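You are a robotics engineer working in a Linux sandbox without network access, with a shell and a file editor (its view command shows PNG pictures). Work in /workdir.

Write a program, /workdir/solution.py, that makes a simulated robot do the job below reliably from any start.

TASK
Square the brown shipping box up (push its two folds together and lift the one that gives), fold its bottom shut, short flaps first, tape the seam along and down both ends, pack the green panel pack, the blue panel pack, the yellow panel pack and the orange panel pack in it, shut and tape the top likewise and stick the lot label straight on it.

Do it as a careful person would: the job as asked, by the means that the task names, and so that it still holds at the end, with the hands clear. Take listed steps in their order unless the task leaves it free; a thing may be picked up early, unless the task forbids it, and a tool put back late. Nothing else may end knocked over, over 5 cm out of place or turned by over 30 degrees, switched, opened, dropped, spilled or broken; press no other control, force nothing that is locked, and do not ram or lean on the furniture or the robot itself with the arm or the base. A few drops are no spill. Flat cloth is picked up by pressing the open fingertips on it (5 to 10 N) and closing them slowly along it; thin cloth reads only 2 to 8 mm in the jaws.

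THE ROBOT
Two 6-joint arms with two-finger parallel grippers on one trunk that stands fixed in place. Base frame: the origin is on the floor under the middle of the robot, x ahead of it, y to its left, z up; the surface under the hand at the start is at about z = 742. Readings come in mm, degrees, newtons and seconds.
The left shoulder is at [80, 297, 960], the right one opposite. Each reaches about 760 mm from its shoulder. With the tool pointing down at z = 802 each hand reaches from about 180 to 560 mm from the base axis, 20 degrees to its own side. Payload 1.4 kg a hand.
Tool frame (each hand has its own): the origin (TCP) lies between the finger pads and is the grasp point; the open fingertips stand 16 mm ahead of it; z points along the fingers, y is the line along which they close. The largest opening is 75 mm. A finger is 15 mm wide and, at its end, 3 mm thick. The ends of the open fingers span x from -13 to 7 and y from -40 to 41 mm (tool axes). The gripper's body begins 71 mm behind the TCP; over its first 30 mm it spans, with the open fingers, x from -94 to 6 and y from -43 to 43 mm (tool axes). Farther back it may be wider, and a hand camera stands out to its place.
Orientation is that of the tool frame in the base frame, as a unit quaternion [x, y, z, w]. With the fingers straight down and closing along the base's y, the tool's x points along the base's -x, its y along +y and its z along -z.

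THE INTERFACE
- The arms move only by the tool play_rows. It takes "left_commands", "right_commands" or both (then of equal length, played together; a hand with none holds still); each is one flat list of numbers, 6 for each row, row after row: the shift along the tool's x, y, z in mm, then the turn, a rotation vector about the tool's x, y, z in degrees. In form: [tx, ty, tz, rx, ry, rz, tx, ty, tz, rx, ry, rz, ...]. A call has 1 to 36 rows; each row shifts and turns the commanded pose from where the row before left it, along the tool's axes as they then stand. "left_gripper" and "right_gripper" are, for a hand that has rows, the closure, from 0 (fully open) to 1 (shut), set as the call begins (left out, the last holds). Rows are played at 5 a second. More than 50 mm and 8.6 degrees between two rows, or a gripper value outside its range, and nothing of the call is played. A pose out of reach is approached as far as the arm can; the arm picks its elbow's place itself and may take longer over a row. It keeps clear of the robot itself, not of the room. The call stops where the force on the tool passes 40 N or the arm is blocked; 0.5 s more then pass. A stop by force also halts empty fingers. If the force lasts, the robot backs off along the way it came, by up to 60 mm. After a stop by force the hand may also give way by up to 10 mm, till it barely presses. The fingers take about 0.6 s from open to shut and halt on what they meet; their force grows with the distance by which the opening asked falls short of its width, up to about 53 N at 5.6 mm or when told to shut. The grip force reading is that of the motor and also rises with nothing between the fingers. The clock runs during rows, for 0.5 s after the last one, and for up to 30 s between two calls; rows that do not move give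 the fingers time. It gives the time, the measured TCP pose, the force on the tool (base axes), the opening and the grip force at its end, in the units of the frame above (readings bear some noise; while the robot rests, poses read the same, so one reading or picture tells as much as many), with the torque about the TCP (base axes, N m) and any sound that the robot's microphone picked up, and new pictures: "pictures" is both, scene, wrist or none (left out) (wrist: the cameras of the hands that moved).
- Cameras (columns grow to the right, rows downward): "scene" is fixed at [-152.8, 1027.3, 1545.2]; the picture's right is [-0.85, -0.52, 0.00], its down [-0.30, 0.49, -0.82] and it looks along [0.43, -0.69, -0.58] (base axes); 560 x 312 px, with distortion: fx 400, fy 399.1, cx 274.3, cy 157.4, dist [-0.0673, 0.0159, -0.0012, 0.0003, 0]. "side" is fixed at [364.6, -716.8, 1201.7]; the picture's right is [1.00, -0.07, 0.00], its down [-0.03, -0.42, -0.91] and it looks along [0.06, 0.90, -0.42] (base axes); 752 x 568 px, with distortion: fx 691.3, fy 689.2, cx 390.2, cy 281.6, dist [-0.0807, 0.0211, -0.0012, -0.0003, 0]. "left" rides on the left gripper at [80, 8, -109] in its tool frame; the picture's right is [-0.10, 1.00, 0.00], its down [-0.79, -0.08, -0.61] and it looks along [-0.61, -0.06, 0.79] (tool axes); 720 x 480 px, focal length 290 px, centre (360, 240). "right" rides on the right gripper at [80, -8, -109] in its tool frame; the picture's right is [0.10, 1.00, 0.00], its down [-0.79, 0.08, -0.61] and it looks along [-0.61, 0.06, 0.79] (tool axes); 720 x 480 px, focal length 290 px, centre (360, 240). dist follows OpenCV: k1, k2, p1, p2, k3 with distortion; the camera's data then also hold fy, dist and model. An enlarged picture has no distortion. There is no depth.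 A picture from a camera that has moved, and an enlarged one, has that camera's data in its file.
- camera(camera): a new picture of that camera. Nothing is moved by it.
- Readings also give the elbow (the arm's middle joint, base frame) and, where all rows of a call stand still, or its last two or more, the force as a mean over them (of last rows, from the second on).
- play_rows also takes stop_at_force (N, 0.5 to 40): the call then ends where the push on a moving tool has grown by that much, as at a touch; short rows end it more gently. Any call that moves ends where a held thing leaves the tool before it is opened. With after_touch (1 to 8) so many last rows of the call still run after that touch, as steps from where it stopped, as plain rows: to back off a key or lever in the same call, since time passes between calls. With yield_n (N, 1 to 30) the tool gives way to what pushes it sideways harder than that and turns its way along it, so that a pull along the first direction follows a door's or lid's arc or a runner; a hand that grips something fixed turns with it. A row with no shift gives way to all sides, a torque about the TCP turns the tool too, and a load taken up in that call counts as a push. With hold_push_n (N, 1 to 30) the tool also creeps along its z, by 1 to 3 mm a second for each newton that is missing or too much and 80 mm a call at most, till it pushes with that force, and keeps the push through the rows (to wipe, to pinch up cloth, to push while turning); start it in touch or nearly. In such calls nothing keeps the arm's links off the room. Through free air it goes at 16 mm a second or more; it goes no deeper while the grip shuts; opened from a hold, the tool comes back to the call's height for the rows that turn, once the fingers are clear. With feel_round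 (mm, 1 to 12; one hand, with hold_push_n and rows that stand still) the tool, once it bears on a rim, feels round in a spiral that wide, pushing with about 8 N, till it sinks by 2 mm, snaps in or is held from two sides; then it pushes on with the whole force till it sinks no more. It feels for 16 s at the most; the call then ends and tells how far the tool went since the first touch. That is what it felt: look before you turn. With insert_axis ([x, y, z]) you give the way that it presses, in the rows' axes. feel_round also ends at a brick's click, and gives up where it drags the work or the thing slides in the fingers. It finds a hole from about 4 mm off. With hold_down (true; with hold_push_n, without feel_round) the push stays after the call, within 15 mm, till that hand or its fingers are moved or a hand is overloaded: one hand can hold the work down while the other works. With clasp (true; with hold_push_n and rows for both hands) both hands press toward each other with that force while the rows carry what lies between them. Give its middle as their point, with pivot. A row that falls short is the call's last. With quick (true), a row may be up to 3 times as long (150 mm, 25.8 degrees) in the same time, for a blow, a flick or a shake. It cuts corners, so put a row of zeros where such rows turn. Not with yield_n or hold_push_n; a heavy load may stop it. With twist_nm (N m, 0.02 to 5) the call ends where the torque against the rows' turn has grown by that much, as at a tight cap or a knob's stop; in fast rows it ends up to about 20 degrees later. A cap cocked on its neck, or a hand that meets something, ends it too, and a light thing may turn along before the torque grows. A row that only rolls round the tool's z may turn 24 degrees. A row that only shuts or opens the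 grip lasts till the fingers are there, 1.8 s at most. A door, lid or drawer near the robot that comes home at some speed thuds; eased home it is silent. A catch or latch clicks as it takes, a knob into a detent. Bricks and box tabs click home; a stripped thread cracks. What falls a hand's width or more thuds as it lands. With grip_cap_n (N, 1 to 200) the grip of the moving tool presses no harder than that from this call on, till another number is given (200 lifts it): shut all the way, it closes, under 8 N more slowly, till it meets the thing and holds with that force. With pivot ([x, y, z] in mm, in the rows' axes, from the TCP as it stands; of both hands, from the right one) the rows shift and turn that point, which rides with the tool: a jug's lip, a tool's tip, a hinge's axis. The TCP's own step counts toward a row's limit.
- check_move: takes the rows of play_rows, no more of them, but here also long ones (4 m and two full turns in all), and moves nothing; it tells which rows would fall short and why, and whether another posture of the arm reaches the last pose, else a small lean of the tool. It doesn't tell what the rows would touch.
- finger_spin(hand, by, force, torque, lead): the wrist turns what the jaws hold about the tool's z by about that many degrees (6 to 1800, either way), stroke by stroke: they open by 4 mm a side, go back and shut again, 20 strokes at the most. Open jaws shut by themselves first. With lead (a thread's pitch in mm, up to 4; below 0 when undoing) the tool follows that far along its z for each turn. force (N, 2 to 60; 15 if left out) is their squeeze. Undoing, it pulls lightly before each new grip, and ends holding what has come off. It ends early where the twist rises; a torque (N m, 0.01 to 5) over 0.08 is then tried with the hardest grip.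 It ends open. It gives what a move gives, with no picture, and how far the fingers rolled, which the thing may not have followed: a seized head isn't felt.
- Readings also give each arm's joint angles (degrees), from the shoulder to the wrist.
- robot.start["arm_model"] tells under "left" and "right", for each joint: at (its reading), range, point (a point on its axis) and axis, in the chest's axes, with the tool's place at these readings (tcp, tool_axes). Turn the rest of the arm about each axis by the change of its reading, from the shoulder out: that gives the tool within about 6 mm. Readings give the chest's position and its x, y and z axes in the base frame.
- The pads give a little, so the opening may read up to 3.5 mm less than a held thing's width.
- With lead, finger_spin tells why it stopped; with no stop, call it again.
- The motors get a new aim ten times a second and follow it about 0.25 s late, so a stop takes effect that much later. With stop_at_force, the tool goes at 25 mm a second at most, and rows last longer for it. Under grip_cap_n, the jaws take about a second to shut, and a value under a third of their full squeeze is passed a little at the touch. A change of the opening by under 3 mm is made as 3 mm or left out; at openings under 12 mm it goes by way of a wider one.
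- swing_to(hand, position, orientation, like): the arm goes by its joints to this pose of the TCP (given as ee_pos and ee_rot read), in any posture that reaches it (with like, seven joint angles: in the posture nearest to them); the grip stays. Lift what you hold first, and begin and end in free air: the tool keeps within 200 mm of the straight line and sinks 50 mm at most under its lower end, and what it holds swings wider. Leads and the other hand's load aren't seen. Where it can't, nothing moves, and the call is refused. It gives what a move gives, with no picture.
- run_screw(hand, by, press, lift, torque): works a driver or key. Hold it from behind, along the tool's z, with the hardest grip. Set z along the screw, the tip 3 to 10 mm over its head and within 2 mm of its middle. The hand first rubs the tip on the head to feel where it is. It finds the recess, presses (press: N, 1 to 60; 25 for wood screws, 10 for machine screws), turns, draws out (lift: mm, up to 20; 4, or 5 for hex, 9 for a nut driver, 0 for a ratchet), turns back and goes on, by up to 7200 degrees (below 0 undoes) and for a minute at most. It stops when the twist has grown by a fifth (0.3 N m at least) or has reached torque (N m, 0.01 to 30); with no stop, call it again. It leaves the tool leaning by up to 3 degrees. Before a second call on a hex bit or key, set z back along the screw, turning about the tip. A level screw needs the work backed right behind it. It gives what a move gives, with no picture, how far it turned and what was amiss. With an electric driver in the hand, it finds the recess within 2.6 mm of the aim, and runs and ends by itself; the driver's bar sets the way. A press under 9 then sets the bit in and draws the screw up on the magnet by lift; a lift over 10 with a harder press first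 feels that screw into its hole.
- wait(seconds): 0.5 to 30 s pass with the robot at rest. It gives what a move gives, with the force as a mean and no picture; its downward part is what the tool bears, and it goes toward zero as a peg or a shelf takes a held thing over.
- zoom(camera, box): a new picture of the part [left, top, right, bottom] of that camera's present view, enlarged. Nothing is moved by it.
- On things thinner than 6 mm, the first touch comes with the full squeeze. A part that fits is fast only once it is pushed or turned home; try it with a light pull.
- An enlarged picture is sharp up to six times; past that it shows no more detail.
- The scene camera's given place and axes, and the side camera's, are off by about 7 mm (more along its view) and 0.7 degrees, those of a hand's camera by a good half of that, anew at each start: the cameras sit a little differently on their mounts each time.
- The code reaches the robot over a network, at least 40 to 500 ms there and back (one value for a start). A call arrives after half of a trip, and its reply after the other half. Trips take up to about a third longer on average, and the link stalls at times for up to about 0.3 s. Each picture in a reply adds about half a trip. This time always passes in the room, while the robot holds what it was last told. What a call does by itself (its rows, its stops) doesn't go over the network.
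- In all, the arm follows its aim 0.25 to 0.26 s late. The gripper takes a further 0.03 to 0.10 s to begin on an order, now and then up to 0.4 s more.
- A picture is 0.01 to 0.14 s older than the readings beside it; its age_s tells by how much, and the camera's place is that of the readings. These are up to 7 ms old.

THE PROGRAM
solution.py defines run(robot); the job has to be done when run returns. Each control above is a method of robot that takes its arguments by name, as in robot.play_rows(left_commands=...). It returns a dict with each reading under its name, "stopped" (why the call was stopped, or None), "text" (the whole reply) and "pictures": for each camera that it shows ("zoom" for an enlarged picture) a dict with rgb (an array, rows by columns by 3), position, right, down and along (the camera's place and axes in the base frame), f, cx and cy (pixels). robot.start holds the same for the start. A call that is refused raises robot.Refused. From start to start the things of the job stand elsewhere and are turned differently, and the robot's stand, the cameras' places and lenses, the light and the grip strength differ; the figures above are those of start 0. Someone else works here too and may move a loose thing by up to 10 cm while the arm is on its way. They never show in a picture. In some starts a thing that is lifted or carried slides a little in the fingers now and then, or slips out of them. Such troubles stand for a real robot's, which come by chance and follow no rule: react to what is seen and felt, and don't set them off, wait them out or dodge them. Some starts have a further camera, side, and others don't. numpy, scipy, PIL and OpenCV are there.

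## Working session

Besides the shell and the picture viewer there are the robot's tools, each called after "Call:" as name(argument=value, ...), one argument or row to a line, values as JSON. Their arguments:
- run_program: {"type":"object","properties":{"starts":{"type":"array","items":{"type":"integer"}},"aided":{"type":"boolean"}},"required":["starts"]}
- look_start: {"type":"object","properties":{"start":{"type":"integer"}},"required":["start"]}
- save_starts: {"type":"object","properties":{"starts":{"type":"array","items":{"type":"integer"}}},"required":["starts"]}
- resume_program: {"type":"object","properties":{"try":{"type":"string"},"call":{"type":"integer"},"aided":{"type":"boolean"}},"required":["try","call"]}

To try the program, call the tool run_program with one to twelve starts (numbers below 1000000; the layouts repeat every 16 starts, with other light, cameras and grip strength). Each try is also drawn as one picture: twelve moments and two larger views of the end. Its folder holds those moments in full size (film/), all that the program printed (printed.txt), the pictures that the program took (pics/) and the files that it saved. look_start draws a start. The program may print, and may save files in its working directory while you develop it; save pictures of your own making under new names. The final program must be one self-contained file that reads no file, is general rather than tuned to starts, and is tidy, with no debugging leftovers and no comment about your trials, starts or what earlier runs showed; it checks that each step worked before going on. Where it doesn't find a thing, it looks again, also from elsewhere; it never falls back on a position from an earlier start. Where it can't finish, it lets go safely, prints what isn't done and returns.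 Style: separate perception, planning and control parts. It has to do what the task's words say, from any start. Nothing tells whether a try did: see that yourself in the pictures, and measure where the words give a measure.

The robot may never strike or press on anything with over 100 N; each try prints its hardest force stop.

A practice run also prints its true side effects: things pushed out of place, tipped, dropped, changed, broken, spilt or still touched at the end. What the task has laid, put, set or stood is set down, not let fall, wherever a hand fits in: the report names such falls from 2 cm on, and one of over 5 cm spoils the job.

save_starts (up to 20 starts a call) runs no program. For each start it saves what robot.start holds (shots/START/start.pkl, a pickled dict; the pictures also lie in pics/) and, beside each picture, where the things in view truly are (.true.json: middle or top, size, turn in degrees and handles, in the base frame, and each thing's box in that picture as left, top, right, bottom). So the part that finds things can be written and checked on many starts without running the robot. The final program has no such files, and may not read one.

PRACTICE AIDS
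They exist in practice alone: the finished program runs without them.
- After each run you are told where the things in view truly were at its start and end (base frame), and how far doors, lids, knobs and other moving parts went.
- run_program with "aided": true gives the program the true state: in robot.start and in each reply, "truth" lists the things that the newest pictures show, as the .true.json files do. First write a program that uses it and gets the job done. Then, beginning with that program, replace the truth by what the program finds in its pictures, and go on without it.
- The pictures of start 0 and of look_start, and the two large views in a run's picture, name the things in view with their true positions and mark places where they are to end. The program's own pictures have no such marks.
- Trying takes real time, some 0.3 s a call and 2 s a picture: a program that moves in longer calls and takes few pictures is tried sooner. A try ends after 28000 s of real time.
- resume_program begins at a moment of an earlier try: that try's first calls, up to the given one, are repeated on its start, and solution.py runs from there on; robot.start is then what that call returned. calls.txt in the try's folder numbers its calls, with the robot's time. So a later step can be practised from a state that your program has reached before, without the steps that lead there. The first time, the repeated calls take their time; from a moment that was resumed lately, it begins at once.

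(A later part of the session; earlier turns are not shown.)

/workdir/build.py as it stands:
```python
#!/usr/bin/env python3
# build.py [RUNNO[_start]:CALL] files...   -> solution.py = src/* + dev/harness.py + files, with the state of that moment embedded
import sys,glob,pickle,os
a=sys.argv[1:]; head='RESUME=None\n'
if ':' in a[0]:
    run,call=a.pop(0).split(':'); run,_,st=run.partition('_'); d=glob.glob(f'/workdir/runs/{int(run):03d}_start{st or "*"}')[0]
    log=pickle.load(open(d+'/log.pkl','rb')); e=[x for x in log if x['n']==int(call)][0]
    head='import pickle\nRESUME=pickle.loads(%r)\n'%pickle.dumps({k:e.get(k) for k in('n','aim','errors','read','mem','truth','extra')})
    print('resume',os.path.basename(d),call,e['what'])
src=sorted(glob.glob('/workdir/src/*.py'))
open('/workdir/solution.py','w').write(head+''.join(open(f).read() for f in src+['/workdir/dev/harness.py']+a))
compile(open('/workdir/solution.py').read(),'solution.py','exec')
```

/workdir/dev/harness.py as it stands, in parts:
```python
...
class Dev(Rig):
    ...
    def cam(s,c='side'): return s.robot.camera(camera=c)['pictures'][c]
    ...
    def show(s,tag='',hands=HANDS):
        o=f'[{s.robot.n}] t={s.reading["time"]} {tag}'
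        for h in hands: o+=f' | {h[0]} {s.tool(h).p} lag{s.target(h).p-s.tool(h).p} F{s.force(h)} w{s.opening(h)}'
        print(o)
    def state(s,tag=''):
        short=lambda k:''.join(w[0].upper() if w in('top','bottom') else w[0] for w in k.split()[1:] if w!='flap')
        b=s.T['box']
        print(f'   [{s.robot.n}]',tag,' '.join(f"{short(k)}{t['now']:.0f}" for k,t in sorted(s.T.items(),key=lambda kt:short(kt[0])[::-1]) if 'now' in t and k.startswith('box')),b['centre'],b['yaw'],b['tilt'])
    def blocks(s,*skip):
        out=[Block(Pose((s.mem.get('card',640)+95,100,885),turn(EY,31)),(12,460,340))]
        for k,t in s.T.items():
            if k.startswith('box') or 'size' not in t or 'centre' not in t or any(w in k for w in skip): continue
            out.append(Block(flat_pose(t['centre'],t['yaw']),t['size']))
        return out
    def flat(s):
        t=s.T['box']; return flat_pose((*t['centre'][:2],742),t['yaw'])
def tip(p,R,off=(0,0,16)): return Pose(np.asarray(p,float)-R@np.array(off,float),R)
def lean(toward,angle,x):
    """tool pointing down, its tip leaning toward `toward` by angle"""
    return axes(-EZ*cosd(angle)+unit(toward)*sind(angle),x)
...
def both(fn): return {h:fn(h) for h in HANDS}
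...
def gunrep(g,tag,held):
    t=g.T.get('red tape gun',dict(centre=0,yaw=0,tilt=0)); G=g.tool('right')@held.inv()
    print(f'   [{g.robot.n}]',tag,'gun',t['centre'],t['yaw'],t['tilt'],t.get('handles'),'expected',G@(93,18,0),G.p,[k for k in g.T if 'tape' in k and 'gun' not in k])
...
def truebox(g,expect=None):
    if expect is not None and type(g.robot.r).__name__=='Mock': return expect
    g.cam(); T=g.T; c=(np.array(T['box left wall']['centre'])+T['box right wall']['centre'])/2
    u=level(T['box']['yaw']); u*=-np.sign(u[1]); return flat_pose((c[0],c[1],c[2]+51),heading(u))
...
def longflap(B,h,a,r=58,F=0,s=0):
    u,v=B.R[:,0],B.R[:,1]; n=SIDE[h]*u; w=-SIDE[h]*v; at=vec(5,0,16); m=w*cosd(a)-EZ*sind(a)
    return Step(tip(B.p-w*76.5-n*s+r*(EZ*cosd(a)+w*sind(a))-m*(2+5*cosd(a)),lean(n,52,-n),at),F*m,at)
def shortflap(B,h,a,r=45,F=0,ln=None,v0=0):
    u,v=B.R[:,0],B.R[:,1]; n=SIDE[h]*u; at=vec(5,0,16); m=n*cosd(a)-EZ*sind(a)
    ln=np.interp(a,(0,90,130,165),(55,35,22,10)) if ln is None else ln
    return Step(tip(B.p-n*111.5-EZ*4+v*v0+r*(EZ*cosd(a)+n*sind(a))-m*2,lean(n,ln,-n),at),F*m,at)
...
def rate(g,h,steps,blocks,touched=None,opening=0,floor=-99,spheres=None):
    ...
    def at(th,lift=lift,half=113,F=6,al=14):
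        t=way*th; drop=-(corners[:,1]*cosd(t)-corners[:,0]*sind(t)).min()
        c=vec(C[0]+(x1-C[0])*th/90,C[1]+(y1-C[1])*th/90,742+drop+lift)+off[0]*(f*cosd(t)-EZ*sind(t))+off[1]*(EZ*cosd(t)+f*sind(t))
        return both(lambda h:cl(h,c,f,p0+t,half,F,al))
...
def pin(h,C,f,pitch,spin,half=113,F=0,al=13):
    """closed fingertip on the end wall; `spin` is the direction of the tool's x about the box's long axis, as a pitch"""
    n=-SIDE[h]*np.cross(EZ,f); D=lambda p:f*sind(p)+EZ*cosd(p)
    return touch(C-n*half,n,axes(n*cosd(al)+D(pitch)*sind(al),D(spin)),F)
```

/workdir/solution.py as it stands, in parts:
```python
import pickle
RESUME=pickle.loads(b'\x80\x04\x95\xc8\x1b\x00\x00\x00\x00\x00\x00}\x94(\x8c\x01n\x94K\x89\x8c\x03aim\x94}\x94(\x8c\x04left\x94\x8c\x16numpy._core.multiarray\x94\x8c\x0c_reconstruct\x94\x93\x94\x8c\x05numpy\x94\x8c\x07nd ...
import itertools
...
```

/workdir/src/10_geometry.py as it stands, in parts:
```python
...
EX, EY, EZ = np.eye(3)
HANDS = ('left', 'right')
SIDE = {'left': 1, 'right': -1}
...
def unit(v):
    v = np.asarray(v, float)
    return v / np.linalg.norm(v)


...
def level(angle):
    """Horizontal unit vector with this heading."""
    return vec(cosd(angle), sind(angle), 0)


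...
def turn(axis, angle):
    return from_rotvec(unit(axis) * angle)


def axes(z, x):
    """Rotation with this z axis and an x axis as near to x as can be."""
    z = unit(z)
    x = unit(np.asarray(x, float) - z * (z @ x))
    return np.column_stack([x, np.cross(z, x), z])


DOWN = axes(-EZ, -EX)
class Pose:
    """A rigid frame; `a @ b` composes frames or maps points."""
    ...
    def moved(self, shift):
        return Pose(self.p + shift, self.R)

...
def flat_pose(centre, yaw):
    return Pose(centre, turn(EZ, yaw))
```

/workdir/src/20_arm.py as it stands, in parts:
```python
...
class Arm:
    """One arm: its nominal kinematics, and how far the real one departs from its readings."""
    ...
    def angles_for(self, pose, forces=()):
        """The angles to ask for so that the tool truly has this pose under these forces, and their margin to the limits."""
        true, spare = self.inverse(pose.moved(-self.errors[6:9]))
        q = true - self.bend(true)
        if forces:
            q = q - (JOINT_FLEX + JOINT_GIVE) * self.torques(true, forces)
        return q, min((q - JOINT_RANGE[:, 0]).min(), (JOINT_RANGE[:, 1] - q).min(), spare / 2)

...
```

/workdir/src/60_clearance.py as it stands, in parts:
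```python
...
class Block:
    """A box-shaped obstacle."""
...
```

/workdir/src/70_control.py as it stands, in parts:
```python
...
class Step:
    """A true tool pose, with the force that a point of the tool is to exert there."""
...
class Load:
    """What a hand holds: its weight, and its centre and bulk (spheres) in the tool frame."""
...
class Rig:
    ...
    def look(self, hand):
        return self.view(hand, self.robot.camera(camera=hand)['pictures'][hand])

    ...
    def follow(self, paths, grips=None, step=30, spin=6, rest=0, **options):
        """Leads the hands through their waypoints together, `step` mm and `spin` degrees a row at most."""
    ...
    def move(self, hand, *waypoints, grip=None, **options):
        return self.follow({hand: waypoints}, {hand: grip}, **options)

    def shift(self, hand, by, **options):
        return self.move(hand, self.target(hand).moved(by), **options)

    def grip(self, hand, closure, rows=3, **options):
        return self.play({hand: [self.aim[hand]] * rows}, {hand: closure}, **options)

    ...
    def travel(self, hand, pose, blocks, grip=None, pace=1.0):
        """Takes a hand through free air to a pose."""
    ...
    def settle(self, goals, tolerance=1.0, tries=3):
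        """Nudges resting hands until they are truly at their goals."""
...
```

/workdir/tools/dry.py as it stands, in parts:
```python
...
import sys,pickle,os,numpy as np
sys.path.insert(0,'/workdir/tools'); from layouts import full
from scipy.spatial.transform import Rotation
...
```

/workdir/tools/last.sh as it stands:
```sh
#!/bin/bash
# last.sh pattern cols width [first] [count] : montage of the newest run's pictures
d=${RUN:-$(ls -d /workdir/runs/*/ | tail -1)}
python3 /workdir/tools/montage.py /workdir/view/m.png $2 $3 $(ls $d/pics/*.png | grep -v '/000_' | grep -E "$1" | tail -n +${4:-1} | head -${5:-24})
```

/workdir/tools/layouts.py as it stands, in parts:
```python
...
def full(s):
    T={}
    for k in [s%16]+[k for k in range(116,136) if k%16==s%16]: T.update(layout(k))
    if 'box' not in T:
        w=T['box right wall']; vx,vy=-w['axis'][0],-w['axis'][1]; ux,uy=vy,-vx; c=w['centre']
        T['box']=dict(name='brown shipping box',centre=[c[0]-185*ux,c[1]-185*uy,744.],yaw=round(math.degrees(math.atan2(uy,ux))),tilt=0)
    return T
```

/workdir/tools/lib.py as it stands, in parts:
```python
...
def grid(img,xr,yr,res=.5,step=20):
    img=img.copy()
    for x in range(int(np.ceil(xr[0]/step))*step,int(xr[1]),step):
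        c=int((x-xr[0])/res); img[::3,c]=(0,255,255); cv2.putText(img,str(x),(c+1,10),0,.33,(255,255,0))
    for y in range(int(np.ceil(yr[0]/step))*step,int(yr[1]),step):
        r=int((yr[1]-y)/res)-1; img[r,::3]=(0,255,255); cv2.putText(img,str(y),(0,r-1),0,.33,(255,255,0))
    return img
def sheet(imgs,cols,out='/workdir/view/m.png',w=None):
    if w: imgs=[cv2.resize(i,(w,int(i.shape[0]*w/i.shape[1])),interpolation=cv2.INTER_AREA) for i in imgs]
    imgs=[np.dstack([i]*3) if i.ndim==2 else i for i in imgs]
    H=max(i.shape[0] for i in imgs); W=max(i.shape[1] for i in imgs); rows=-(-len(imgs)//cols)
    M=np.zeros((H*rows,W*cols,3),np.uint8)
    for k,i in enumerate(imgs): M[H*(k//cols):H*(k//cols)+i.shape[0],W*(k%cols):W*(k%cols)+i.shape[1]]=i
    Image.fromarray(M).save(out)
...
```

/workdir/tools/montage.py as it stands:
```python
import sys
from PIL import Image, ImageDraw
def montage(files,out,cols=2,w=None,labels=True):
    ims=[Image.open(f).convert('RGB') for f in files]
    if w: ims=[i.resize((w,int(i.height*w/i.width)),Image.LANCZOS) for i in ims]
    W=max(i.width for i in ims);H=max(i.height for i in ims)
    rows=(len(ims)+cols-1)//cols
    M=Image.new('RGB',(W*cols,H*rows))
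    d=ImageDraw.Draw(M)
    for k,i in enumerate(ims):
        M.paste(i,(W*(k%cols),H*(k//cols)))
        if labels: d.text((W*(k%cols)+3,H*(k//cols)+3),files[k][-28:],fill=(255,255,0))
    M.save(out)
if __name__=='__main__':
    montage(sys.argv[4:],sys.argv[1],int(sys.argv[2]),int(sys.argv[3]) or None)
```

```bash
cd /workdir
cat > /tmp/a.py <<'EOF'
exec(open('/workdir/tools/lib.py').read())
sys.path.insert(0,'/workdir/tools'); from layouts import full
import matplotlib; matplotlib.use('Agg'); import matplotlib.pyplot as plt
arms={h:Arm(h) for h in HANDS}
fig,ax=plt.subplots(4,4,figsize=(20,11))
def rect(a,c,size,yaw,**k):
    P=flat_pose((c[0],c[1],0),yaw)@(np.array([[1,1,0],[1,-1,0],[-1,-1,0],[-1,1,0]])*np.array(size)/2); a.fill(-P[:,1],P[:,0],**k)
for s in range(16):
    T=full(s); a=ax.flat[s]; o=f'{s:2d}'
    b=T['box']; u=level(b['yaw']); rect(a,np.array(b['centre'])+u*75,(370,253,0),b['yaw'],color='tan')
    for c in('green','blue','yellow','orange'):
        t=T.get(c+' panel pack')
        if not t: o+=' ?'; continue
        rect(a,t['centre'],t['size'],t['yaw'],color=c if c!='yellow' else 'gold')
        h='left' if t['centre'][1]>0 else 'right'; x=level(t['yaw'])
        res=[min([abs(l) for l in range(-50,51,5) for sg in(1,-1) if arms[h].angles_for(Pose((*t['centre'][:2],776),turn(np.cross(EZ,x),l)@axes(-EZ,sg*x)))[1]>3] or [99])]
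        o+=f" {c[0]}({t['centre'][0]:.0f},{t['centre'][1]:.0f},{t['yaw']:.0f}) lean{res[0]}"
    for k,col in(('label feeder','gray'),('red tape gun','red'),('lot label','k')):
        if k in T: rect(a,T[k]['centre'],T[k]['size'],T[k]['yaw'],color=col,alpha=.7)
    for sy in(-300,300): a.add_patch(plt.Circle((sy,60),490,fill=False,ls=':'))
    a.set_xlim(-680,680); a.set_ylim(100,800); a.set_aspect('equal'); a.set_title(str(s),y=.85); a.grid(alpha=.3); print(o)
plt.tight_layout(); plt.savefig('/workdir/view/m.png',dpi=85)
EOF
python3 /tmp/a.py
```

```text
Traceback (most recent call last):
  File "/tmp/a.py", line 3, in <module>
    import matplotlib; matplotlib.use('Agg'); import matplotlib.pyplot as plt
    ^^^^^^^^^^^^^^^^^
ModuleNotFoundError: No module named 'matplotlib'
```

View /workdir/view/m.png

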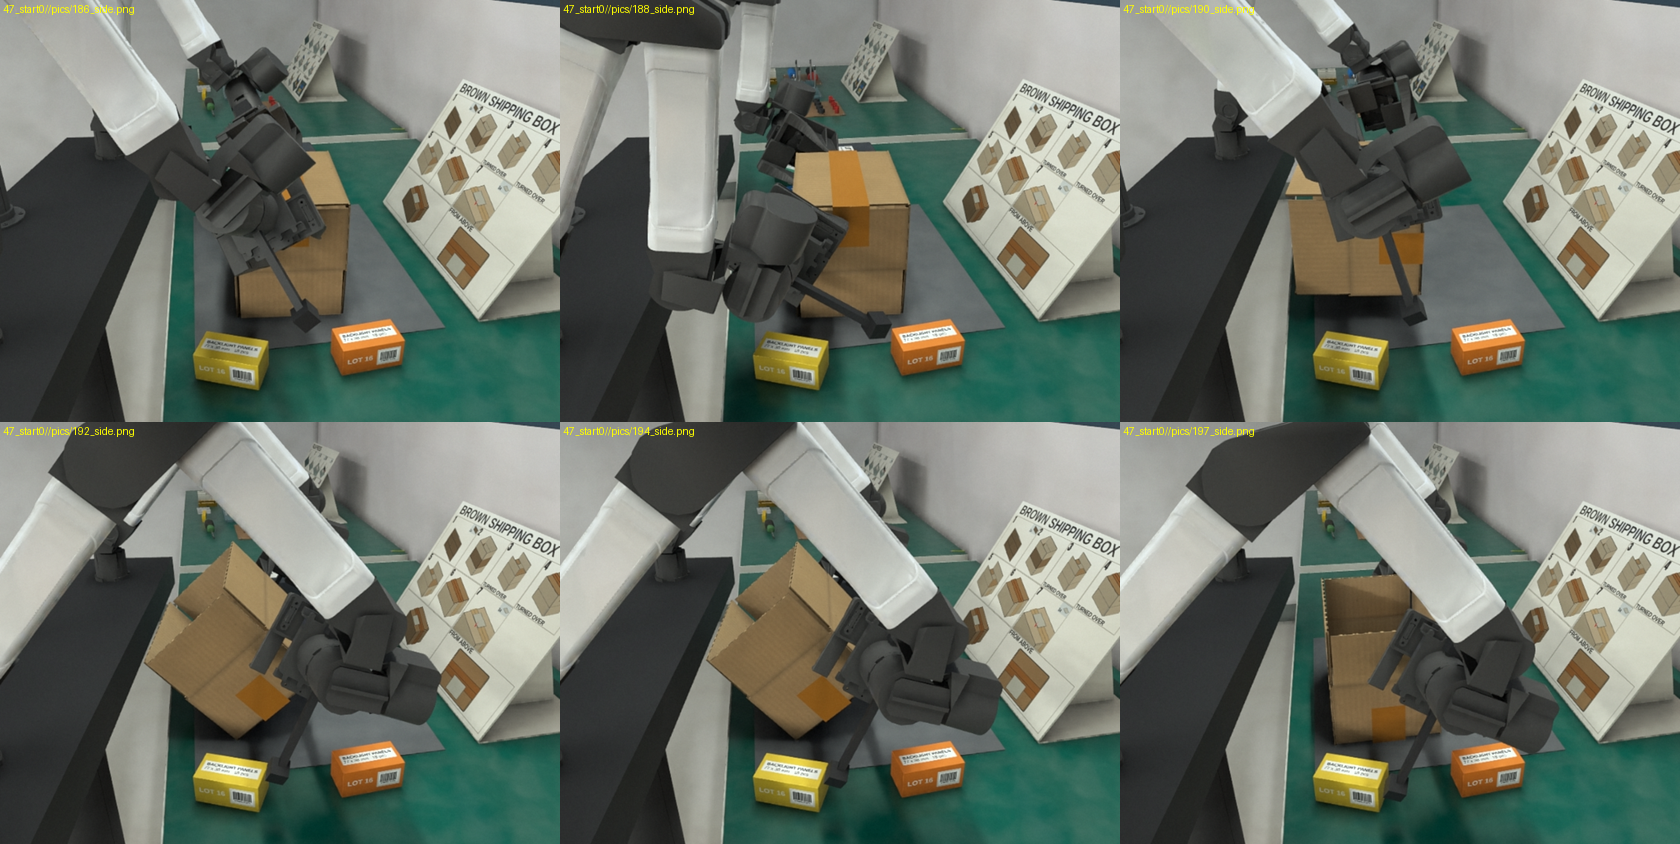

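```bash
cd /workdir && cat > tools/plan.py <<'EOF'
# top-view drawing helper
COL=dict(green=(0,160,0),blue=(0,80,255),yellow=(230,200,0),orange=(255,120,0))
class Plot:
    def __init__(s,k=.3): s.k=k; s.im=np.full((int(720*k),int(1400*k),3),255,np.uint8); s.im[-1]=s.im[:,-1]=0
    def px(s,P): P=np.asarray(P,float); return np.round(np.stack([(700-P[...,1])*s.k,(820-P[...,0])*s.k],-1)).astype(np.int32)
    def rect(s,c,size,yaw,col,fill=True):
        P=s.px(flat_pose((c[0],c[1],0),yaw)@(np.array([[1,1,0],[1,-1,0],[-1,-1,0],[-1,1,0]])*np.array(size)/2))
        cv2.fillConvexPoly(s.im,P,col) if fill else cv2.polylines(s.im,[P],True,col)
    def circle(s,c,r,col=(180,180,180)): cv2.circle(s.im,tuple(int(x) for x in s.px(c)),int(r*s.k),col)
    def text(s,t): cv2.putText(s.im,t,(3,14),0,.5,(0,0,0))
    def layout(s,T):
        b=T['box']; s.rect(np.array(b['centre'])+level(b['yaw'])*75,(370,253,0),b['yaw'],(210,180,140))
        for c in COL:
            if c+' panel pack' in T: t=T[c+' panel pack']; s.rect(t['centre'],t['size'],t['yaw'],COL[c])
        for k,col in(('label feeder',(120,120,120)),('red tape gun',(255,150,150)),('lot label',(0,0,0))):
            if k in T: s.rect(T[k]['centre'],T[k]['size'],T[k]['yaw'],col)
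        for sy in(-300,300): s.circle((60,sy),490)
        s.rect((400,0),(4,4,0),0,(0,0,0))
EOF
cat > /tmp/a.py <<'EOF'
exec(open('/workdir/tools/lib.py').read()); exec(open('/workdir/tools/plan.py').read())
sys.path.insert(0,'/workdir/tools'); from layouts import full
arms={h:Arm(h) for h in HANDS}; ims=[]
for s in range(16):
    T=full(s); o=f'{s:2d}'; p=Plot(); p.layout(T); p.text(str(s)); ims.append(p.im)
    for c in('green','blue','yellow','orange'):
        t=T.get(c+' panel pack')
        if not t: o+=' ?'; continue
        h='left' if t['centre'][1]>0 else 'right'; x=level(t['yaw'])
        res=[min([abs(l) for l in range(-50,51,5) for sg in(1,-1) if arms[h].angles_for(Pose((*t['centre'][:2],776),turn(np.cross(EZ,x),l)@axes(-EZ,sg*x)))[1]>3] or [99])]
        o+=f" {c[0]}({t['centre'][0]:.0f},{t['centre'][1]:.0f},{t['yaw']:.0f}) L{res[0]}"
    t=T.get('lot label'); o+=f"  label {t['centre'][:2]} {t['yaw']}" if t else ''
    print(o)
sheet(ims,4)
EOF
python3 /tmp/a.py
```

```text
 0 g(298,418,-43) L0 b(335,299,27) L0 y(322,-218,-16) L0 o(494,-202,10) L0  label [397.0, 425.0] -84.0
 1 g(342,334,-118) L0 b(492,295,-14) L0 y(259,-202,96) L0 o(400,-230,170) L0  label [507.0, 411.0] -90.0
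 2 g(497,432,100) L0 b(545,254,-108) L0 y(317,-274,-14) L0 o(473,-274,-161) L0  label [390.0, 314.0] -93.0
 3 g(283,133,-1) L0 b(208,236,-90) L0 y(233,-403,-106) L0 o(482,-419,-102) L0  label [395.0, 248.0] -85.0
 4 g(276,236,158) L0 b(307,132,107) L0 y(411,-356,-177) L0 o(556,-378,-34) L5  label [433.0, 298.0] -97.0
 5 g(349,305,62) L0 b(552,241,-32) L5 y(434,-283,116) L0 o(535,-287,172) L0  label [458.0, 355.0] -66.0
 6 g(477,362,-120) L0 b(372,193,-23) L0 y(390,-347,9) L0 o(517,-330,-128) L0  label [567.0, 248.0] -66.0
 7 g(317,171,103) L0 b(550,85,-9) L15 y(388,-400,53) L0 o(596,-414,-40) L20  label [493.0, 214.0] -74.0
 8 g(256,231,21) L0 b(530,169,-93) L0 y(273,-317,0) L0 o(404,-339,6) L0  label [460.0, 295.0] -57.0
 9 g(378,298,1) L0 b(230,365,-111) L0 y(317,-218,102) L0 o(486,-202,139) L0  label [366.0, 445.0] -122.0
10 g(336,258,88) L0 b(649,292,0) L25 y(384,-229,-80) L0 o(565,-235,22) L10  label [537.0, 397.0] -48.0
11 g(588,227,160) L15 b(382,225,-95) L0 y(414,-270,-153) L0 o(543,-287,8) L0  label [452.0, 391.0] -83.0
12 g(349,292,102) L0 b(572,258,172) L10 y(340,-277,-80) L0 o(516,-301,-119) L0  label [495.0, 386.0] -100.0
13 g(425,203,-175) L0 b(295,290,-140) L0 y(317,-313,-169) L0 o(472,-334,-2) L0  label [400.0, 327.0] -69.0
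14 g(441,373,-5) L0 b(459,195,31) L0 y(414,-341,-29) L0 o(530,-349,-29) L0  label [544.0, 323.0] -84.0
15 g(311,184,-165) L0 b(280,266,12) L0 y(301,-319,-15) L0 o(608,-293,13) L20  label [380.0, 371.0] -75.0
```

View /workdir/view/m.png

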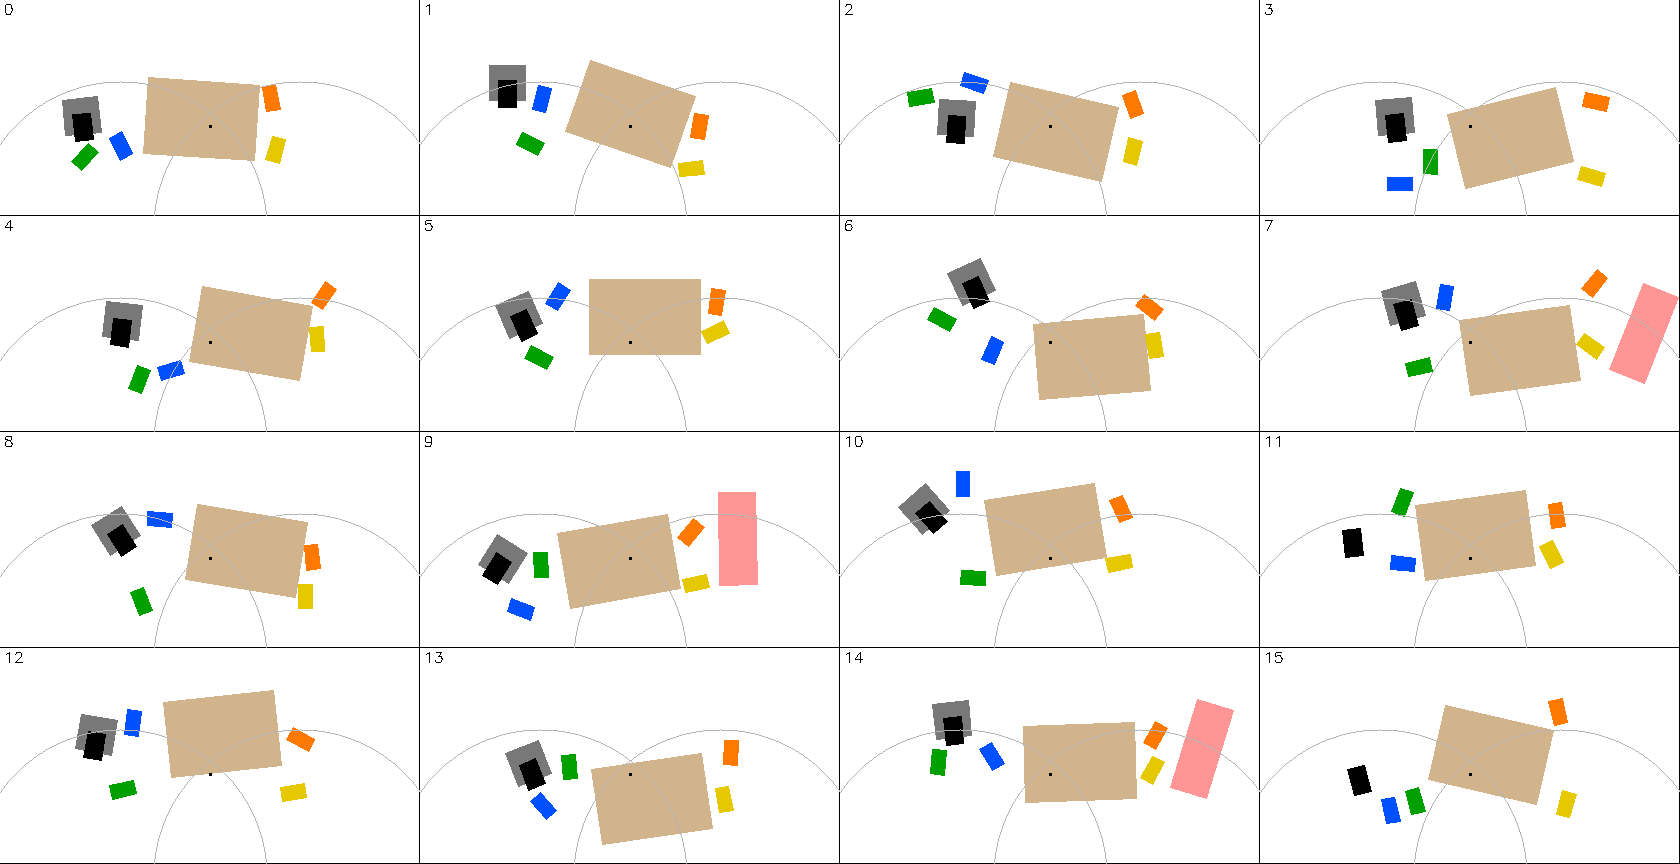

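```bash
cd /workdir && cat > /tmp/a.py <<'EOF'
exec(open('/workdir/tools/lib.py').read())
arm=Arm('left')
for x0,y0 in((430,0),(400,0),(370,0),(340,0),(310,0),(400,-50),(370,-50),(340,-50),(400,50)):
    o=f'{x0},{y0}: '
    for z in(960,920,880,840,800,776):
        r=[next((l for l in range(0,60,2) if arm.angles_for(Pose((x0,y0,z),lean(d,l,EY)))[1]>3),99) for d in(-EY,unit((x0-60,y0-300,0)))]
        o+=f' z{z}:{r}'
    print(o)
EOF
python3 /tmp/a.py
```

```text
430,0:  z960:[16, 10] z920:[8, 6] z880:[2, 2] z840:[0, 0] z800:[0, 0] z776:[0, 0]
400,0:  z960:[10, 6] z920:[2, 2] z880:[0, 0] z840:[0, 0] z800:[0, 0] z776:[0, 0]
370,0:  z960:[6, 4] z920:[0, 0] z880:[0, 0] z840:[0, 0] z800:[0, 0] z776:[0, 0]
340,0:  z960:[2, 2] z920:[0, 0] z880:[0, 0] z840:[0, 0] z800:[0, 0] z776:[0, 0]
310,0:  z960:[0, 0] z920:[0, 0] z880:[0, 0] z840:[0, 0] z800:[0, 0] z776:[0, 0]
400,-50:  z960:[18, 14] z920:[12, 8] z880:[6, 4] z840:[2, 2] z800:[0, 0] z776:[0, 0]
370,-50:  z960:[12, 10] z920:[6, 4] z880:[0, 0] z840:[0, 0] z800:[0, 0] z776:[0, 0]
340,-50:  z960:[8, 6] z920:[2, 2] z880:[0, 0] z840:[0, 0] z800:[0, 0] z776:[0, 0]
400,50:  z960:[4, 2] z920:[0, 0] z880:[0, 0] z840:[0, 0] z800:[0, 0] z776:[0, 0]
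```

```bash
cd /workdir && cat >> dev/harness.py <<'EOF'
def upright(g,expect=None):
    """upright box, frame at the rim"""
    return truebox(g,expect)
def pack_load():
    return Load(.8,(0,0,16),np.array([(x,y,z,14) for x in(-28,0,28) for y in(-10,10) for z in(10,23)],float))
EOF
cat > dev/e29.py <<'EOF'
def main(g):
    B=flat_pose((399,0,844),-90.5); u,v=B.R[:,0],B.R[:,1]; box=Block(Pose(B.p-EZ*12,B.R),(230,160,180))
    for h in HANDS: g.travel(h,Pose((300,400*SIDE[h],960),DOWN),g.blocks()+[box],grip=0)
    for name,h,(a,b,z) in(('green','left',(0,30,0)),('blue','left',(0,-30,0)),('yellow','right',(-12,30,40)),('orange','right',(-12,-30,40))):
        t=g.T[name+' panel pack']; P=flat_pose(t['centre'],t['yaw'])
        G=max((Pose((*P.p[:2],776),axes(-EZ,s*P.R[:,0])) for s in(1,-1)),key=lambda G:rate(g,h,[Step(G)],g.blocks(name)+[box],opening=66))
        g.travel(h,G.moved(EZ*60),g.blocks()+[box],grip=.1); g.move(h,G,step=12); g.settle({h:G}); g.grip(h,1,5,grip_cap_n=12); g.show('grip',[h]); print(g.reading[h+'_grasp_force'])
        g.loads[h]=pack_load(); g.shift(h,EZ*70,step=15); g.look(h)
        n=SIDE[h]*u; at=lambda z,l=0:Pose((*(B@(a,b,0))[:2],z),lean(n,l,-n))
        g.travel(h,at(970,20),g.blocks(name)+[box])
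        Z=742+8+36+z
        g.move(h,at(860),step=12); g.settle({h:at(860)}); g.cam(); g.show('in',[h])
        g.move(h,at(Z+8),step=8); g.cam(); g.show('low',[h]);  g.move(h,at(Z-2),step=4); g.show('down',[h]); g.look(h)
        g.loads[h]=None; g.grip(h,1-54/75); g.show('open',[h]); g.move(h,at(860),at(970,20),step=15); g.look(h); g.state(); print(g.T[name+' panel pack'])
        if name in('blue','orange'): g.travel(h,Pose((300,400*SIDE[h],960),DOWN),g.blocks()+[box])
EOF
./build.py 48:152 dev/e29.py; tools/dry.py 128 | grep -E 'UNR|EXC|dry|^left|^right' | cut -c1-200
```

```text
resume 048_start0 152 camera
  UNREACH left 35 36 [429.6  14.8 973.7] [ 35.3  50.9  31.5  89.2  72.3 -49.1] -1.2
  UNREACH left 8 9 [430.8  17.9 867.3] [ 40.8  68.4  24.3  91.4  89.  -45.4] -3.4
  UNREACH left 0 1 [429.9  17.9 864.4] [ 40.8  68.7  24.5  91.3  88.8 -45.4] -3.3
  UNREACH left 0 8 [430.1  17.8 856.6] [ 40.8  67.5  28.6  88.3  88.9 -45.4] -0.3
  UNREACH left 4 13 [430.2  17.8 864.5] [ 40.8  68.7  24.5  91.2  88.9 -45.4] -3.2
dry time 437
```

```bash
cd /workdir && sed -i 's/lean(n,l,-n))/lean(n+v*.6,l,-n))/; s/at(860)/at(860,4)/g' dev/e29.py && ./build.py 48:152 dev/e29.py; tools/dry.py 128 | grep -E 'UNR|EXC|dry|^left|^right' | cut -c1-200
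```

```text
resume 048_start0 152 camera
dry time 437
```

Call:
resume_program(
  try="runs/048_start0",
  call=152,
  aided=true,
)

```text
start 0: the program ran to its end; ended at 460 s after 82 calls; force stops 0; side effects: none; picture: runs/049_start0/film.png
truly, at the start (base frame, mm): brown shipping box middle [430.0, 105.0, 744.0], turned -94.0 degrees; green panel pack middle [298.0, 418.0, 760.0], turned -43.0 degrees; brown shipping box inside top [385.0, 108.0, 820.0], turned -94.0 degrees; blue panel pack middle [335.0, 299.0, 760.0], turned 27.0 degrees; yellow panel pack middle [322.0, -218.0, 761.0], turned -16.0 degrees; orange panel pack middle [494.0, -202.0, 760.0], turned 10.0 degrees; lot label middle [397.0, 425.0, 815.0], turned -84.0 degrees; brown shipping box back bottom flap middle [330.0, -38.0, 753.0], turned to 0.0 degrees (shut 90.0, open 0.0); brown shipping box right bottom flap middle [331.0, -73.0, 746.0], turned to -0.0 degrees (shut 90.0, open 0.0); brown shipping box back wall middle [418.0, -45.0, 753.0], turned to 178.0 degrees (shut 90.0, open 0.0); brown shipping box right wall middle [415.0, -80.0, 746.0], turned to 2.0 degrees (shut 90.0, open 0.0); brown shipping box front bottom flap middle [341.0, 112.0, 744.0], turned to 0.0 degrees (shut 90.0, open 0.0); brown shipping box left bottom flap middle [348.0, 147.0, 750.0], turned to 0.0 degrees (shut 90.0, open 0.0); brown shipping box left wall middle [433.0, 140.0, 750.0], turned to 2.0 degrees (shut 90.0, open 0.0); brown shipping box back top flap middle [507.0, -52.0, 753.0], turned to 0.0 degrees (shut 90.0, open 0.0); label feeder middle [434.0, 429.0, 777.0], turned -84.0 degrees
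truly, at the end (base frame, mm): brown shipping box middle [471.0, 0.0, 794.0], turned -91.0 degrees; green panel pack middle [428.0, 2.0, 769.0], turned 90.0 degrees; brown shipping box inside top [394.0, 1.0, 750.0], turned -91.0 degrees; blue panel pack middle [370.0, 4.0, 769.0], turned -91.0 degrees; yellow panel pack middle [426.0, 10.0, 809.0], turned 89.0 degrees; orange panel pack middle [370.0, 12.0, 809.0], turned 89.0 degrees; lot label middle [397.0, 425.0, 815.0], turned -84.0 degrees; red tape gun middle [380.0, -464.0, 769.0], turned 44.0 degrees; label feeder middle [434.0, 429.0, 777.0], turned -84.0 degrees; brown shipping box left top flap middle [396.0, 113.0, 879.0], turned to -0.0 degrees (shut 90.0, open 0.0); brown shipping box right top flap middle [393.0, -111.0, 879.0], turned to 0.0 degrees (shut 90.0, open 0.0); brown shipping box left wall middle [396.0, 113.0, 794.0], turned to 89.8 degrees (shut 90.0, open 0.0); brown shipping box right wall middle [392.0, -111.0, 794.0], turned to 89.8 degrees (shut 90.0, open 0.0); brown shipping box left bottom flap middle [395.0, 75.0, 748.0], turned to 89.8 degrees (shut 90.0, open 0.0); brown shipping box right bottom flap middle [393.0, -73.0, 748.0], turned to 89.8 degrees (shut 90.0, open 0.0); brown shipping box back top flap middle [316.0, 2.0, 883.0], turned to -1.4 degrees (shut 90.0, open 0.0)
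truly, parts that move: brown shipping box back bottom flap turns from 90 (shut) to 0 (open) degrees: 0 at the start, 0 to 90.3 on the way, 90.2 at the end; brown shipping box right bottom flap turns from 90 (shut) to 0 (open) degrees: -0 at the start, -0 to 90 on the way, 89.8 at the end; brown shipping box back wall turns from 90 (shut) to 0 (open) degrees: 178 at the start, 90.2 to 178 on the way, 90.2 at the end; brown shipping box right wall turns from 90 (shut) to 0 (open) degrees: 2 at the start, 2 to 89.8 on the way, 89.8 at the end; brown shipping box front bottom flap turns from 90 (shut) to 0 (open) degrees: 0 at the start, 0 to 90.3 on the way, 90.2 at the end; brown shipping box left bottom flap turns from 90 (shut) to 0 (open) degrees: 0 at the start, 0 to 90 on the way, 89.8 at the end; brown shipping box left wall turns from 90 (shut) to 0 (open) degrees: 2 at the start, 2 to 89.8 on the way, 89.8 at the end; brown shipping box back top flap turns from 90 (shut) to 0 (open) degrees: 0 at the start, -3.1 to 1.3 on the way, -1.4 at the end
ow | l [429.1  -0.1 794.1] lag[-0.1 -0.2 -0.1] F[-4.8  3.5 -1.2] w45.3
[168] t=358.6 down | l [429.7  -1.4 786.7] lag[-0.7  1.2 -2.7] F[ 0.1 -0.3 -0.5] w45.3
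[170] t=360.3 open | l [428.2  -0.8 784.8] lag[ 0.8  0.5 -0.8] F[ 1.  -0.8 -0.3] w54.3
   [172]  bB90 fB90 lB90 rB90 bT1 fT-1 lT-0 rT0 bw90 lw90 rw90 [486.0, -1.0, 794.0] -90.0 90
{'name': 'green panel pack', 'centre': [434.0, 1.0, 769.0], 'size': [82.0, 46.0, 40.0], 'yaw': 90.0, 'tilt': 0, 'foot_top_z': [749.0, 789.0]}
[178] t=375.7 grip | l [335.9 299.6 775.8] lag[1.8 1.9 1.2] F[ 0.1  0.1 -0.3] w45.5
11.5
[186] t=387.4 in | l [367.1  -0.1 858.9] lag[-3.5  4.4 -0.8] F[-0.1  0.8 -0.9] w45.5
[188] t=390.0 low | l [368.1   0.  794.2] lag[ 0.9  0.3 -0.2] F[-3.4  3.  -1.1] w45.5
[189] t=391.5 down | l [367.8  -1.4 789.6] lag[ 1.2  1.7 -5.6] F[-0.6  0.1 -0.5] w45.5
[191] t=393.1 open | l [367.6  -1.1 789.1] lag[ 1.4  1.4 -5.1] F[-0.1  0.7  0.2] w54.4
   [193]  bB90 fB90 lB90 rB90 bT-2 fT-1 lT-0 rT0 bw90 lw90 rw90 [470.0, -1.0, 794.0] -91.0 90
{'name': 'blue panel pack', 'centre': [369.0, 3.0, 769.0], 'size': [82.0, 46.0, 40.0], 'yaw': -90.0, 'tilt': 0, 'foot_top_z': [749.0, 789.0]}
[200] t=408.8 grip | r [ 322.  -217.8  776.1] lag[ 4.1  0.4 -0. ] F[ 0.2  0.3 -0.2] w45.6
8.5
[208] t=420.1 in | r [428.1  11.4 857.2] lag[ 6.3  3.1 -0.2] F[ 0.2  1.8 -0.4] w45.6
[210] t=421.8 low | r [424.6  10.1 839.7] lag[ 4.5  1.6 -5.7] F[ 2.8  3.1 -0.4] w45.6
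[211] t=423.3 down | r [424.    8.8 829.8] lag[ 5.1  3.  -5.8] F[-1.1  1.2 -0.5] w45.6
[213] t=425.0 open | r [423.5   9.1 829.3] lag[ 5.6  2.6 -5.3] F[-0.2  1.4  0.2] w53.4
   [215]  bB90 fB90 lB90 rB90 bT-1 fT-2 lT-0 rT0 bw90 lw90 rw90 [474.0, -1.0, 794.0] -91.0 90
{'name': 'yellow panel pack', 'centre': [424.0, 10.0, 809.0], 'size': [82.0, 46.0, 40.0], 'yaw': 88.0, 'tilt': 0, 'foot_top_z': [789.0, 829.0]}
[220] t=438.3 grip | r [ 494.5 -203.7  774.8] lag[ 3.7  0.8 -2.2] F[0.1 0.2 0.1] w45.5
9.6
[226] t=449.3 in | r [369.2  12.6 860.5] lag[-0.8 -0.9 -4.3] F[-1.9 -5.2  0.4] w45.5
[228] t=450.8 low | r [369.1  11.4 836.3] lag[-0.   0.8 -2.3] F[-0.4 -2.6 -1.5] w45.5
[229] t=452.2 down | r [370.   12.3 828.5] lag[-0.9 -0.  -4.5] F[ 0.2 -0.4 -1. ] w45.5
[231] t=453.7 open | r [370.5  11.7 829. ] lag[-1.4  0.6 -5. ] F[-0.4 -1.4 -0.5] w53.4
   [233]  bB90 fB90 lB90 rB90 bT-1 fT-1 lT-0 rT0 bw90 lw90 rw90 [471.0, 0.0, 794.0] -91.0 90
{'name': 'orange panel pack', 'centre': [370.0, 12.0, 809.0], 'size': [82.0, 46.0, 40.0], 'yaw': 89.0, 'tilt': 0, 'foot_top_z': [789.0, 829.0]}
```

```bash
cd /workdir
cat > dev/e30.py <<'EOF'
def main(g):
    B=flat_pose((394,1,844),-91); u,v=B.R[:,0],B.R[:,1]; box=Block(Pose(B.p-EZ*12,B.R),(230,160,180))
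    for h in HANDS[::-1]: g.travel(h,shortflap(B,h,-30,60).pose,g.blocks('pack')+[box],grip=1)
    V={'left':28,'right':0}; S=lambda h,a,r=45,F=0,ln=None:shortflap(B,h,a,r,F,ln,V[h])
    g.follow(both(lambda h:[S(h,a,F=np.clip(a/5,0,4.5)) for a in range(-10,91,10)]),step=10); g.cam(); g.state('90')
    g.move('left',S('left',96,40,5,19),S('left',96,40,14,19),step=8); g.cam(); g.state('held'); g.show()
    g.move('right',*[S('right',a,F=4.5) for a in range(100,161,10)],step=10,rest=2); g.cam(); g.state('160'); g.show()
    g.move('right',*[S('right',a) for a in range(150,55,-10)],S('right',55,60),S('right',0,110),step=14); g.cam(); g.state('back')
    L=lambda h,a,r=58,F=0,s=35:longflap(B,h,a,r,F,s)
    g.move('right',L('right',-15,100,s=70),L('right',-15))
    g.move('right',*[L('right',a,F=np.clip(a/2,0,7)) for a in range(-5,41,5)],step=8,rest=2); g.cam(); g.state('near 40'); g.show()
    g.move('right',*[L('right',a,F=7) for a in range(50,91,10)],step=8,rest=2); g.cam(); g.state('near 90'); g.show()
    g.move('left',S('left',90,40,0,19),S('left',60,80,0,30),S('left',10,120),step=12)
    H=lambda F:Step(tip(B@(70,-25,2),lean(-u,19,u),(5,0,16)),-EZ*F,(5,0,16))
    g.move('right',H(8),H(16),step=8); g.cam(); g.state('hold'); g.show()
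    g.move('left',L('left',-15,100,s=70),L('left',-15))
    g.move('left',*[L('left',a,F=np.clip(a/2,0,7)) for a in range(-5,91,5)],step=10,rest=2); g.cam(); g.state('far 90'); g.show()
    g.move('right',H(8),L('right',90,F=7),step=8)
    g.follow(both(lambda h:[L(h,a,F=max(0,a-48)/7) for a in range(80,29,-10)]+[L(h,30,100,s=70)]),step=10); g.cam(); g.state('released')
EOF
./build.py 49:233 dev/e30.py; tools/dry.py 128 | grep -E 'UNR|EXC|dry|^left|^right' | cut -c1-200
```

```text
resume 049_start0 233 camera
dry time 509
```

Call:
resume_program(
  try="runs/049_start0",
  call=233,
  aided=true,
)

```text
start 0: the program ran to its end; ended at 510 s after 24 calls; force stops 0; side effects: none; picture: runs/050_start0/film.png
truly, at the start (base frame, mm): brown shipping box middle [430.0, 105.0, 744.0], turned -94.0 degrees; green panel pack middle [298.0, 418.0, 760.0], turned -43.0 degrees; brown shipping box inside top [385.0, 108.0, 820.0], turned -94.0 degrees; blue panel pack middle [335.0, 299.0, 760.0], turned 27.0 degrees; yellow panel pack middle [322.0, -218.0, 761.0], turned -16.0 degrees; orange panel pack middle [494.0, -202.0, 760.0], turned 10.0 degrees; lot label middle [397.0, 425.0, 815.0], turned -84.0 degrees; brown shipping box back bottom flap middle [330.0, -38.0, 753.0], turned to 0.0 degrees (shut 90.0, open 0.0); brown shipping box right bottom flap middle [331.0, -73.0, 746.0], turned to -0.0 degrees (shut 90.0, open 0.0); brown shipping box back wall middle [418.0, -45.0, 753.0], turned to 178.0 degrees (shut 90.0, open 0.0); brown shipping box right wall middle [415.0, -80.0, 746.0], turned to 2.0 degrees (shut 90.0, open 0.0); brown shipping box front bottom flap middle [341.0, 112.0, 744.0], turned to 0.0 degrees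 (shut 90.0, open 0.0); brown shipping box left bottom flap middle [348.0, 147.0, 750.0], turned to 0.0 degrees (shut 90.0, open 0.0); brown shipping box left wall middle [433.0, 140.0, 750.0], turned to 2.0 degrees (shut 90.0, open 0.0); brown shipping box back top flap middle [507.0, -52.0, 753.0], turned to 0.0 degrees (shut 90.0, open 0.0); label feeder middle [434.0, 429.0, 777.0], turned -84.0 degrees
truly, at the end (base frame, mm): brown shipping box middle [441.0, 16.0, 794.0], turned -76.0 degrees; yellow panel pack middle [396.0, 12.0, 809.0], turned 104.0 degrees; lot label middle [397.0, 425.0, 815.0], turned -84.0 degrees; brown shipping box front top flap middle [431.0, 13.0, 882.0], turned to 15.5 degrees (shut 90.0, open 0.0); brown shipping box back top flap middle [321.0, -15.0, 869.0], turned to 51.8 degrees (shut 90.0, open 0.0); brown shipping box right top flap middle [385.0, -75.0, 843.0], turned to 87.2 degrees (shut 90.0, open 0.0); brown shipping box left top flap middle [349.0, 68.0, 843.0], turned to 87.0 degrees (shut 90.0, open 0.0); brown shipping box right wall middle [394.0, -112.0, 794.0], turned to 89.8 degrees (shut 90.0, open 0.0); brown shipping box back wall middle [292.0, -22.0, 794.0], turned to 90.2 degrees (shut 90.0, open 0.0); brown shipping box left wall middle [339.0, 105.0, 794.0], turned to 89.8 degrees (shut 90.0, open 0.0); brown shipping box left bottom flap middle [349.0, 68.0, 747.0], turned to 89.7 degrees (shut 90.0, open 0.0); boxing leaflet middle [743.0, 81.0, 873.0], turned -84.0 degrees; label feeder middle [434.0, 429.0, 777.0], turned -84.0 degrees; red tape gun middle [380.0, -464.0, 769.0], turned 44.0 degrees
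truly, parts that move: brown shipping box back bottom flap turns from 90 (shut) to 0 (open) degrees: 0 at the start, 0 to 90.2 on the way, 90 at the end; brown shipping box right bottom flap turns from 90 (shut) to 0 (open) degrees: -0 at the start, -0 to 90 on the way, 89.8 at the end; brown shipping box back wall turns from 90 (shut) to 0 (open) degrees: 178 at the start, 90.2 to 178 on the way, 90.2 at the end; brown shipping box right wall turns from 90 (shut) to 0 (open) degrees: 2 at the start, 2 to 89.8 on the way, 89.8 at the end; brown shipping box front bottom flap turns from 90 (shut) to 0 (open) degrees: 0 at the start, 0 to 90.2 on the way, 90 at the end; brown shipping box left bottom flap turns from 90 (shut) to 0 (open) degrees: 0 at the start, 0 to 90 on the way, 89.7 at the end; brown shipping box left wall turns from 90 (shut) to 0 (open) degrees: 2 at the start, 2 to 89.8 on the way, 89.8 at the end; brown shipping box back top flap turns from 90 (shut) to 0 (open) degrees: 0 at the start, -3.1 to 90.3 on the way, 51.8 at the end
   [237] 90 bB90 fB90 lB90 rB90 bT-1 fT-1 lT85 rT84 bw90 lw90 rw90 [471.0, 0.0, 794.0] -91.0 90
   [239] held bB90 fB90 lB90 rB90 bT-1 fT-1 lT98 rT84 bw90 lw90 rw90 [471.0, 0.0, 794.0] -91.0 90
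[239] t=469.9  | l [424.8  69.3 850.8] lag[-1.6  3.1  3.8] F[-0.4 -1.3 12.5] w0.0 | r [390.  -73.  861.4] lag[ 2.8  2.5 -3.4] F[-0.2  0.4  3.7] w0.0
   [241] 160 bB90 fB90 lB90 rB90 bT-1 fT-1 lT98 rT162 bw90 lw90 rw90 [471.0, 0.0, 794.0] -91.0 90
[241] t=472.5  | l [424.6  69.4 850.8] lag[-1.4  3.1  3.8] F[-0.2 -1.9 12.3] w0.0 | r [387.5 -96.6 816. ] lag[ 4.9  5.1 -0.9] F[-1.3  2.4  1.1] w0.0
   [243] back bB90 fB90 lB90 rB90 bT-1 fT-1 lT98 rT87 bw90 lw90 rw90 [471.0, 0.0, 794.0] -91.0 90
   [246] near 40 bB90 fB90 lB90 rB90 bT30 fT-1 lT98 rT87 bw90 lw90 rw90 [480.0, 5.0, 794.0] -87.0 90
[246] t=484.5  | l [428.5  71.3 850.4] lag[-5.2  1.2  4.1] F[ 0.2 -1.7 11.3] w0.0 | r [354.  -47.4 909.3] lag[-4.5  4.7 -3.4] F[-4.8 -1.5  4.9] w0.0
   [248] near 90 bB90 fB90 lB90 rB90 bT86 fT-1 lT98 rT90 bw90 lw90 rw90 [480.0, 5.0, 794.0] -87.0 90
[248] t=487.8  | l [428.4  71.3 850.4] lag[-5.1  1.2  4.1] F[ 0.4 -1.5 12.1] w0.0 | r [367.9 -43.8 861.8] lag[ 6.8  0.6 -2. ] F[-0.2  0.4  7.3] w0.0
   [251] hold bB90 fB90 lB90 rB90 bT90 fT-1 lT90 rT90 bw90 lw90 rw90 [480.0, 5.0, 794.0] -87.0 90
[251] t=494.5  | l [423.4 102.3 967.1] lag[0.3 0.6 5.1] F[ 0.4  0.7 -0.9] w0.0 | r [368.1 -51.  860.2] lag[ -0.4 -18.    2.6] F[-0.8  2.5 12.2] w0.0
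   [254] far 90 bB90 fB90 lB90 rB90 bT90 fT32 lT90 rT90 bw90 lw90 rw90 [470.0, 9.0, 794.0] -83.0 90
[254] t=502.7  | l [450.7  48.  876.9] lag[-37.4  -2.8 -17.1] F[ 3.4  0.5 10.4] w0.0 | r [363.7 -54.2 860.2] lag[  4.  -14.8   2.5] F[-0.2  3.2 11.3] w0.0
   [257] released bB90 fB90 lB90 rB90 bT52 fT16 lT87 rT87 bw90 lw90 rw90 [441.0, 16.0, 794.0] -76.0 90
```

```bash
cd /workdir && tools/last.sh side 3 560 5 5
```

```text
(no output)
```

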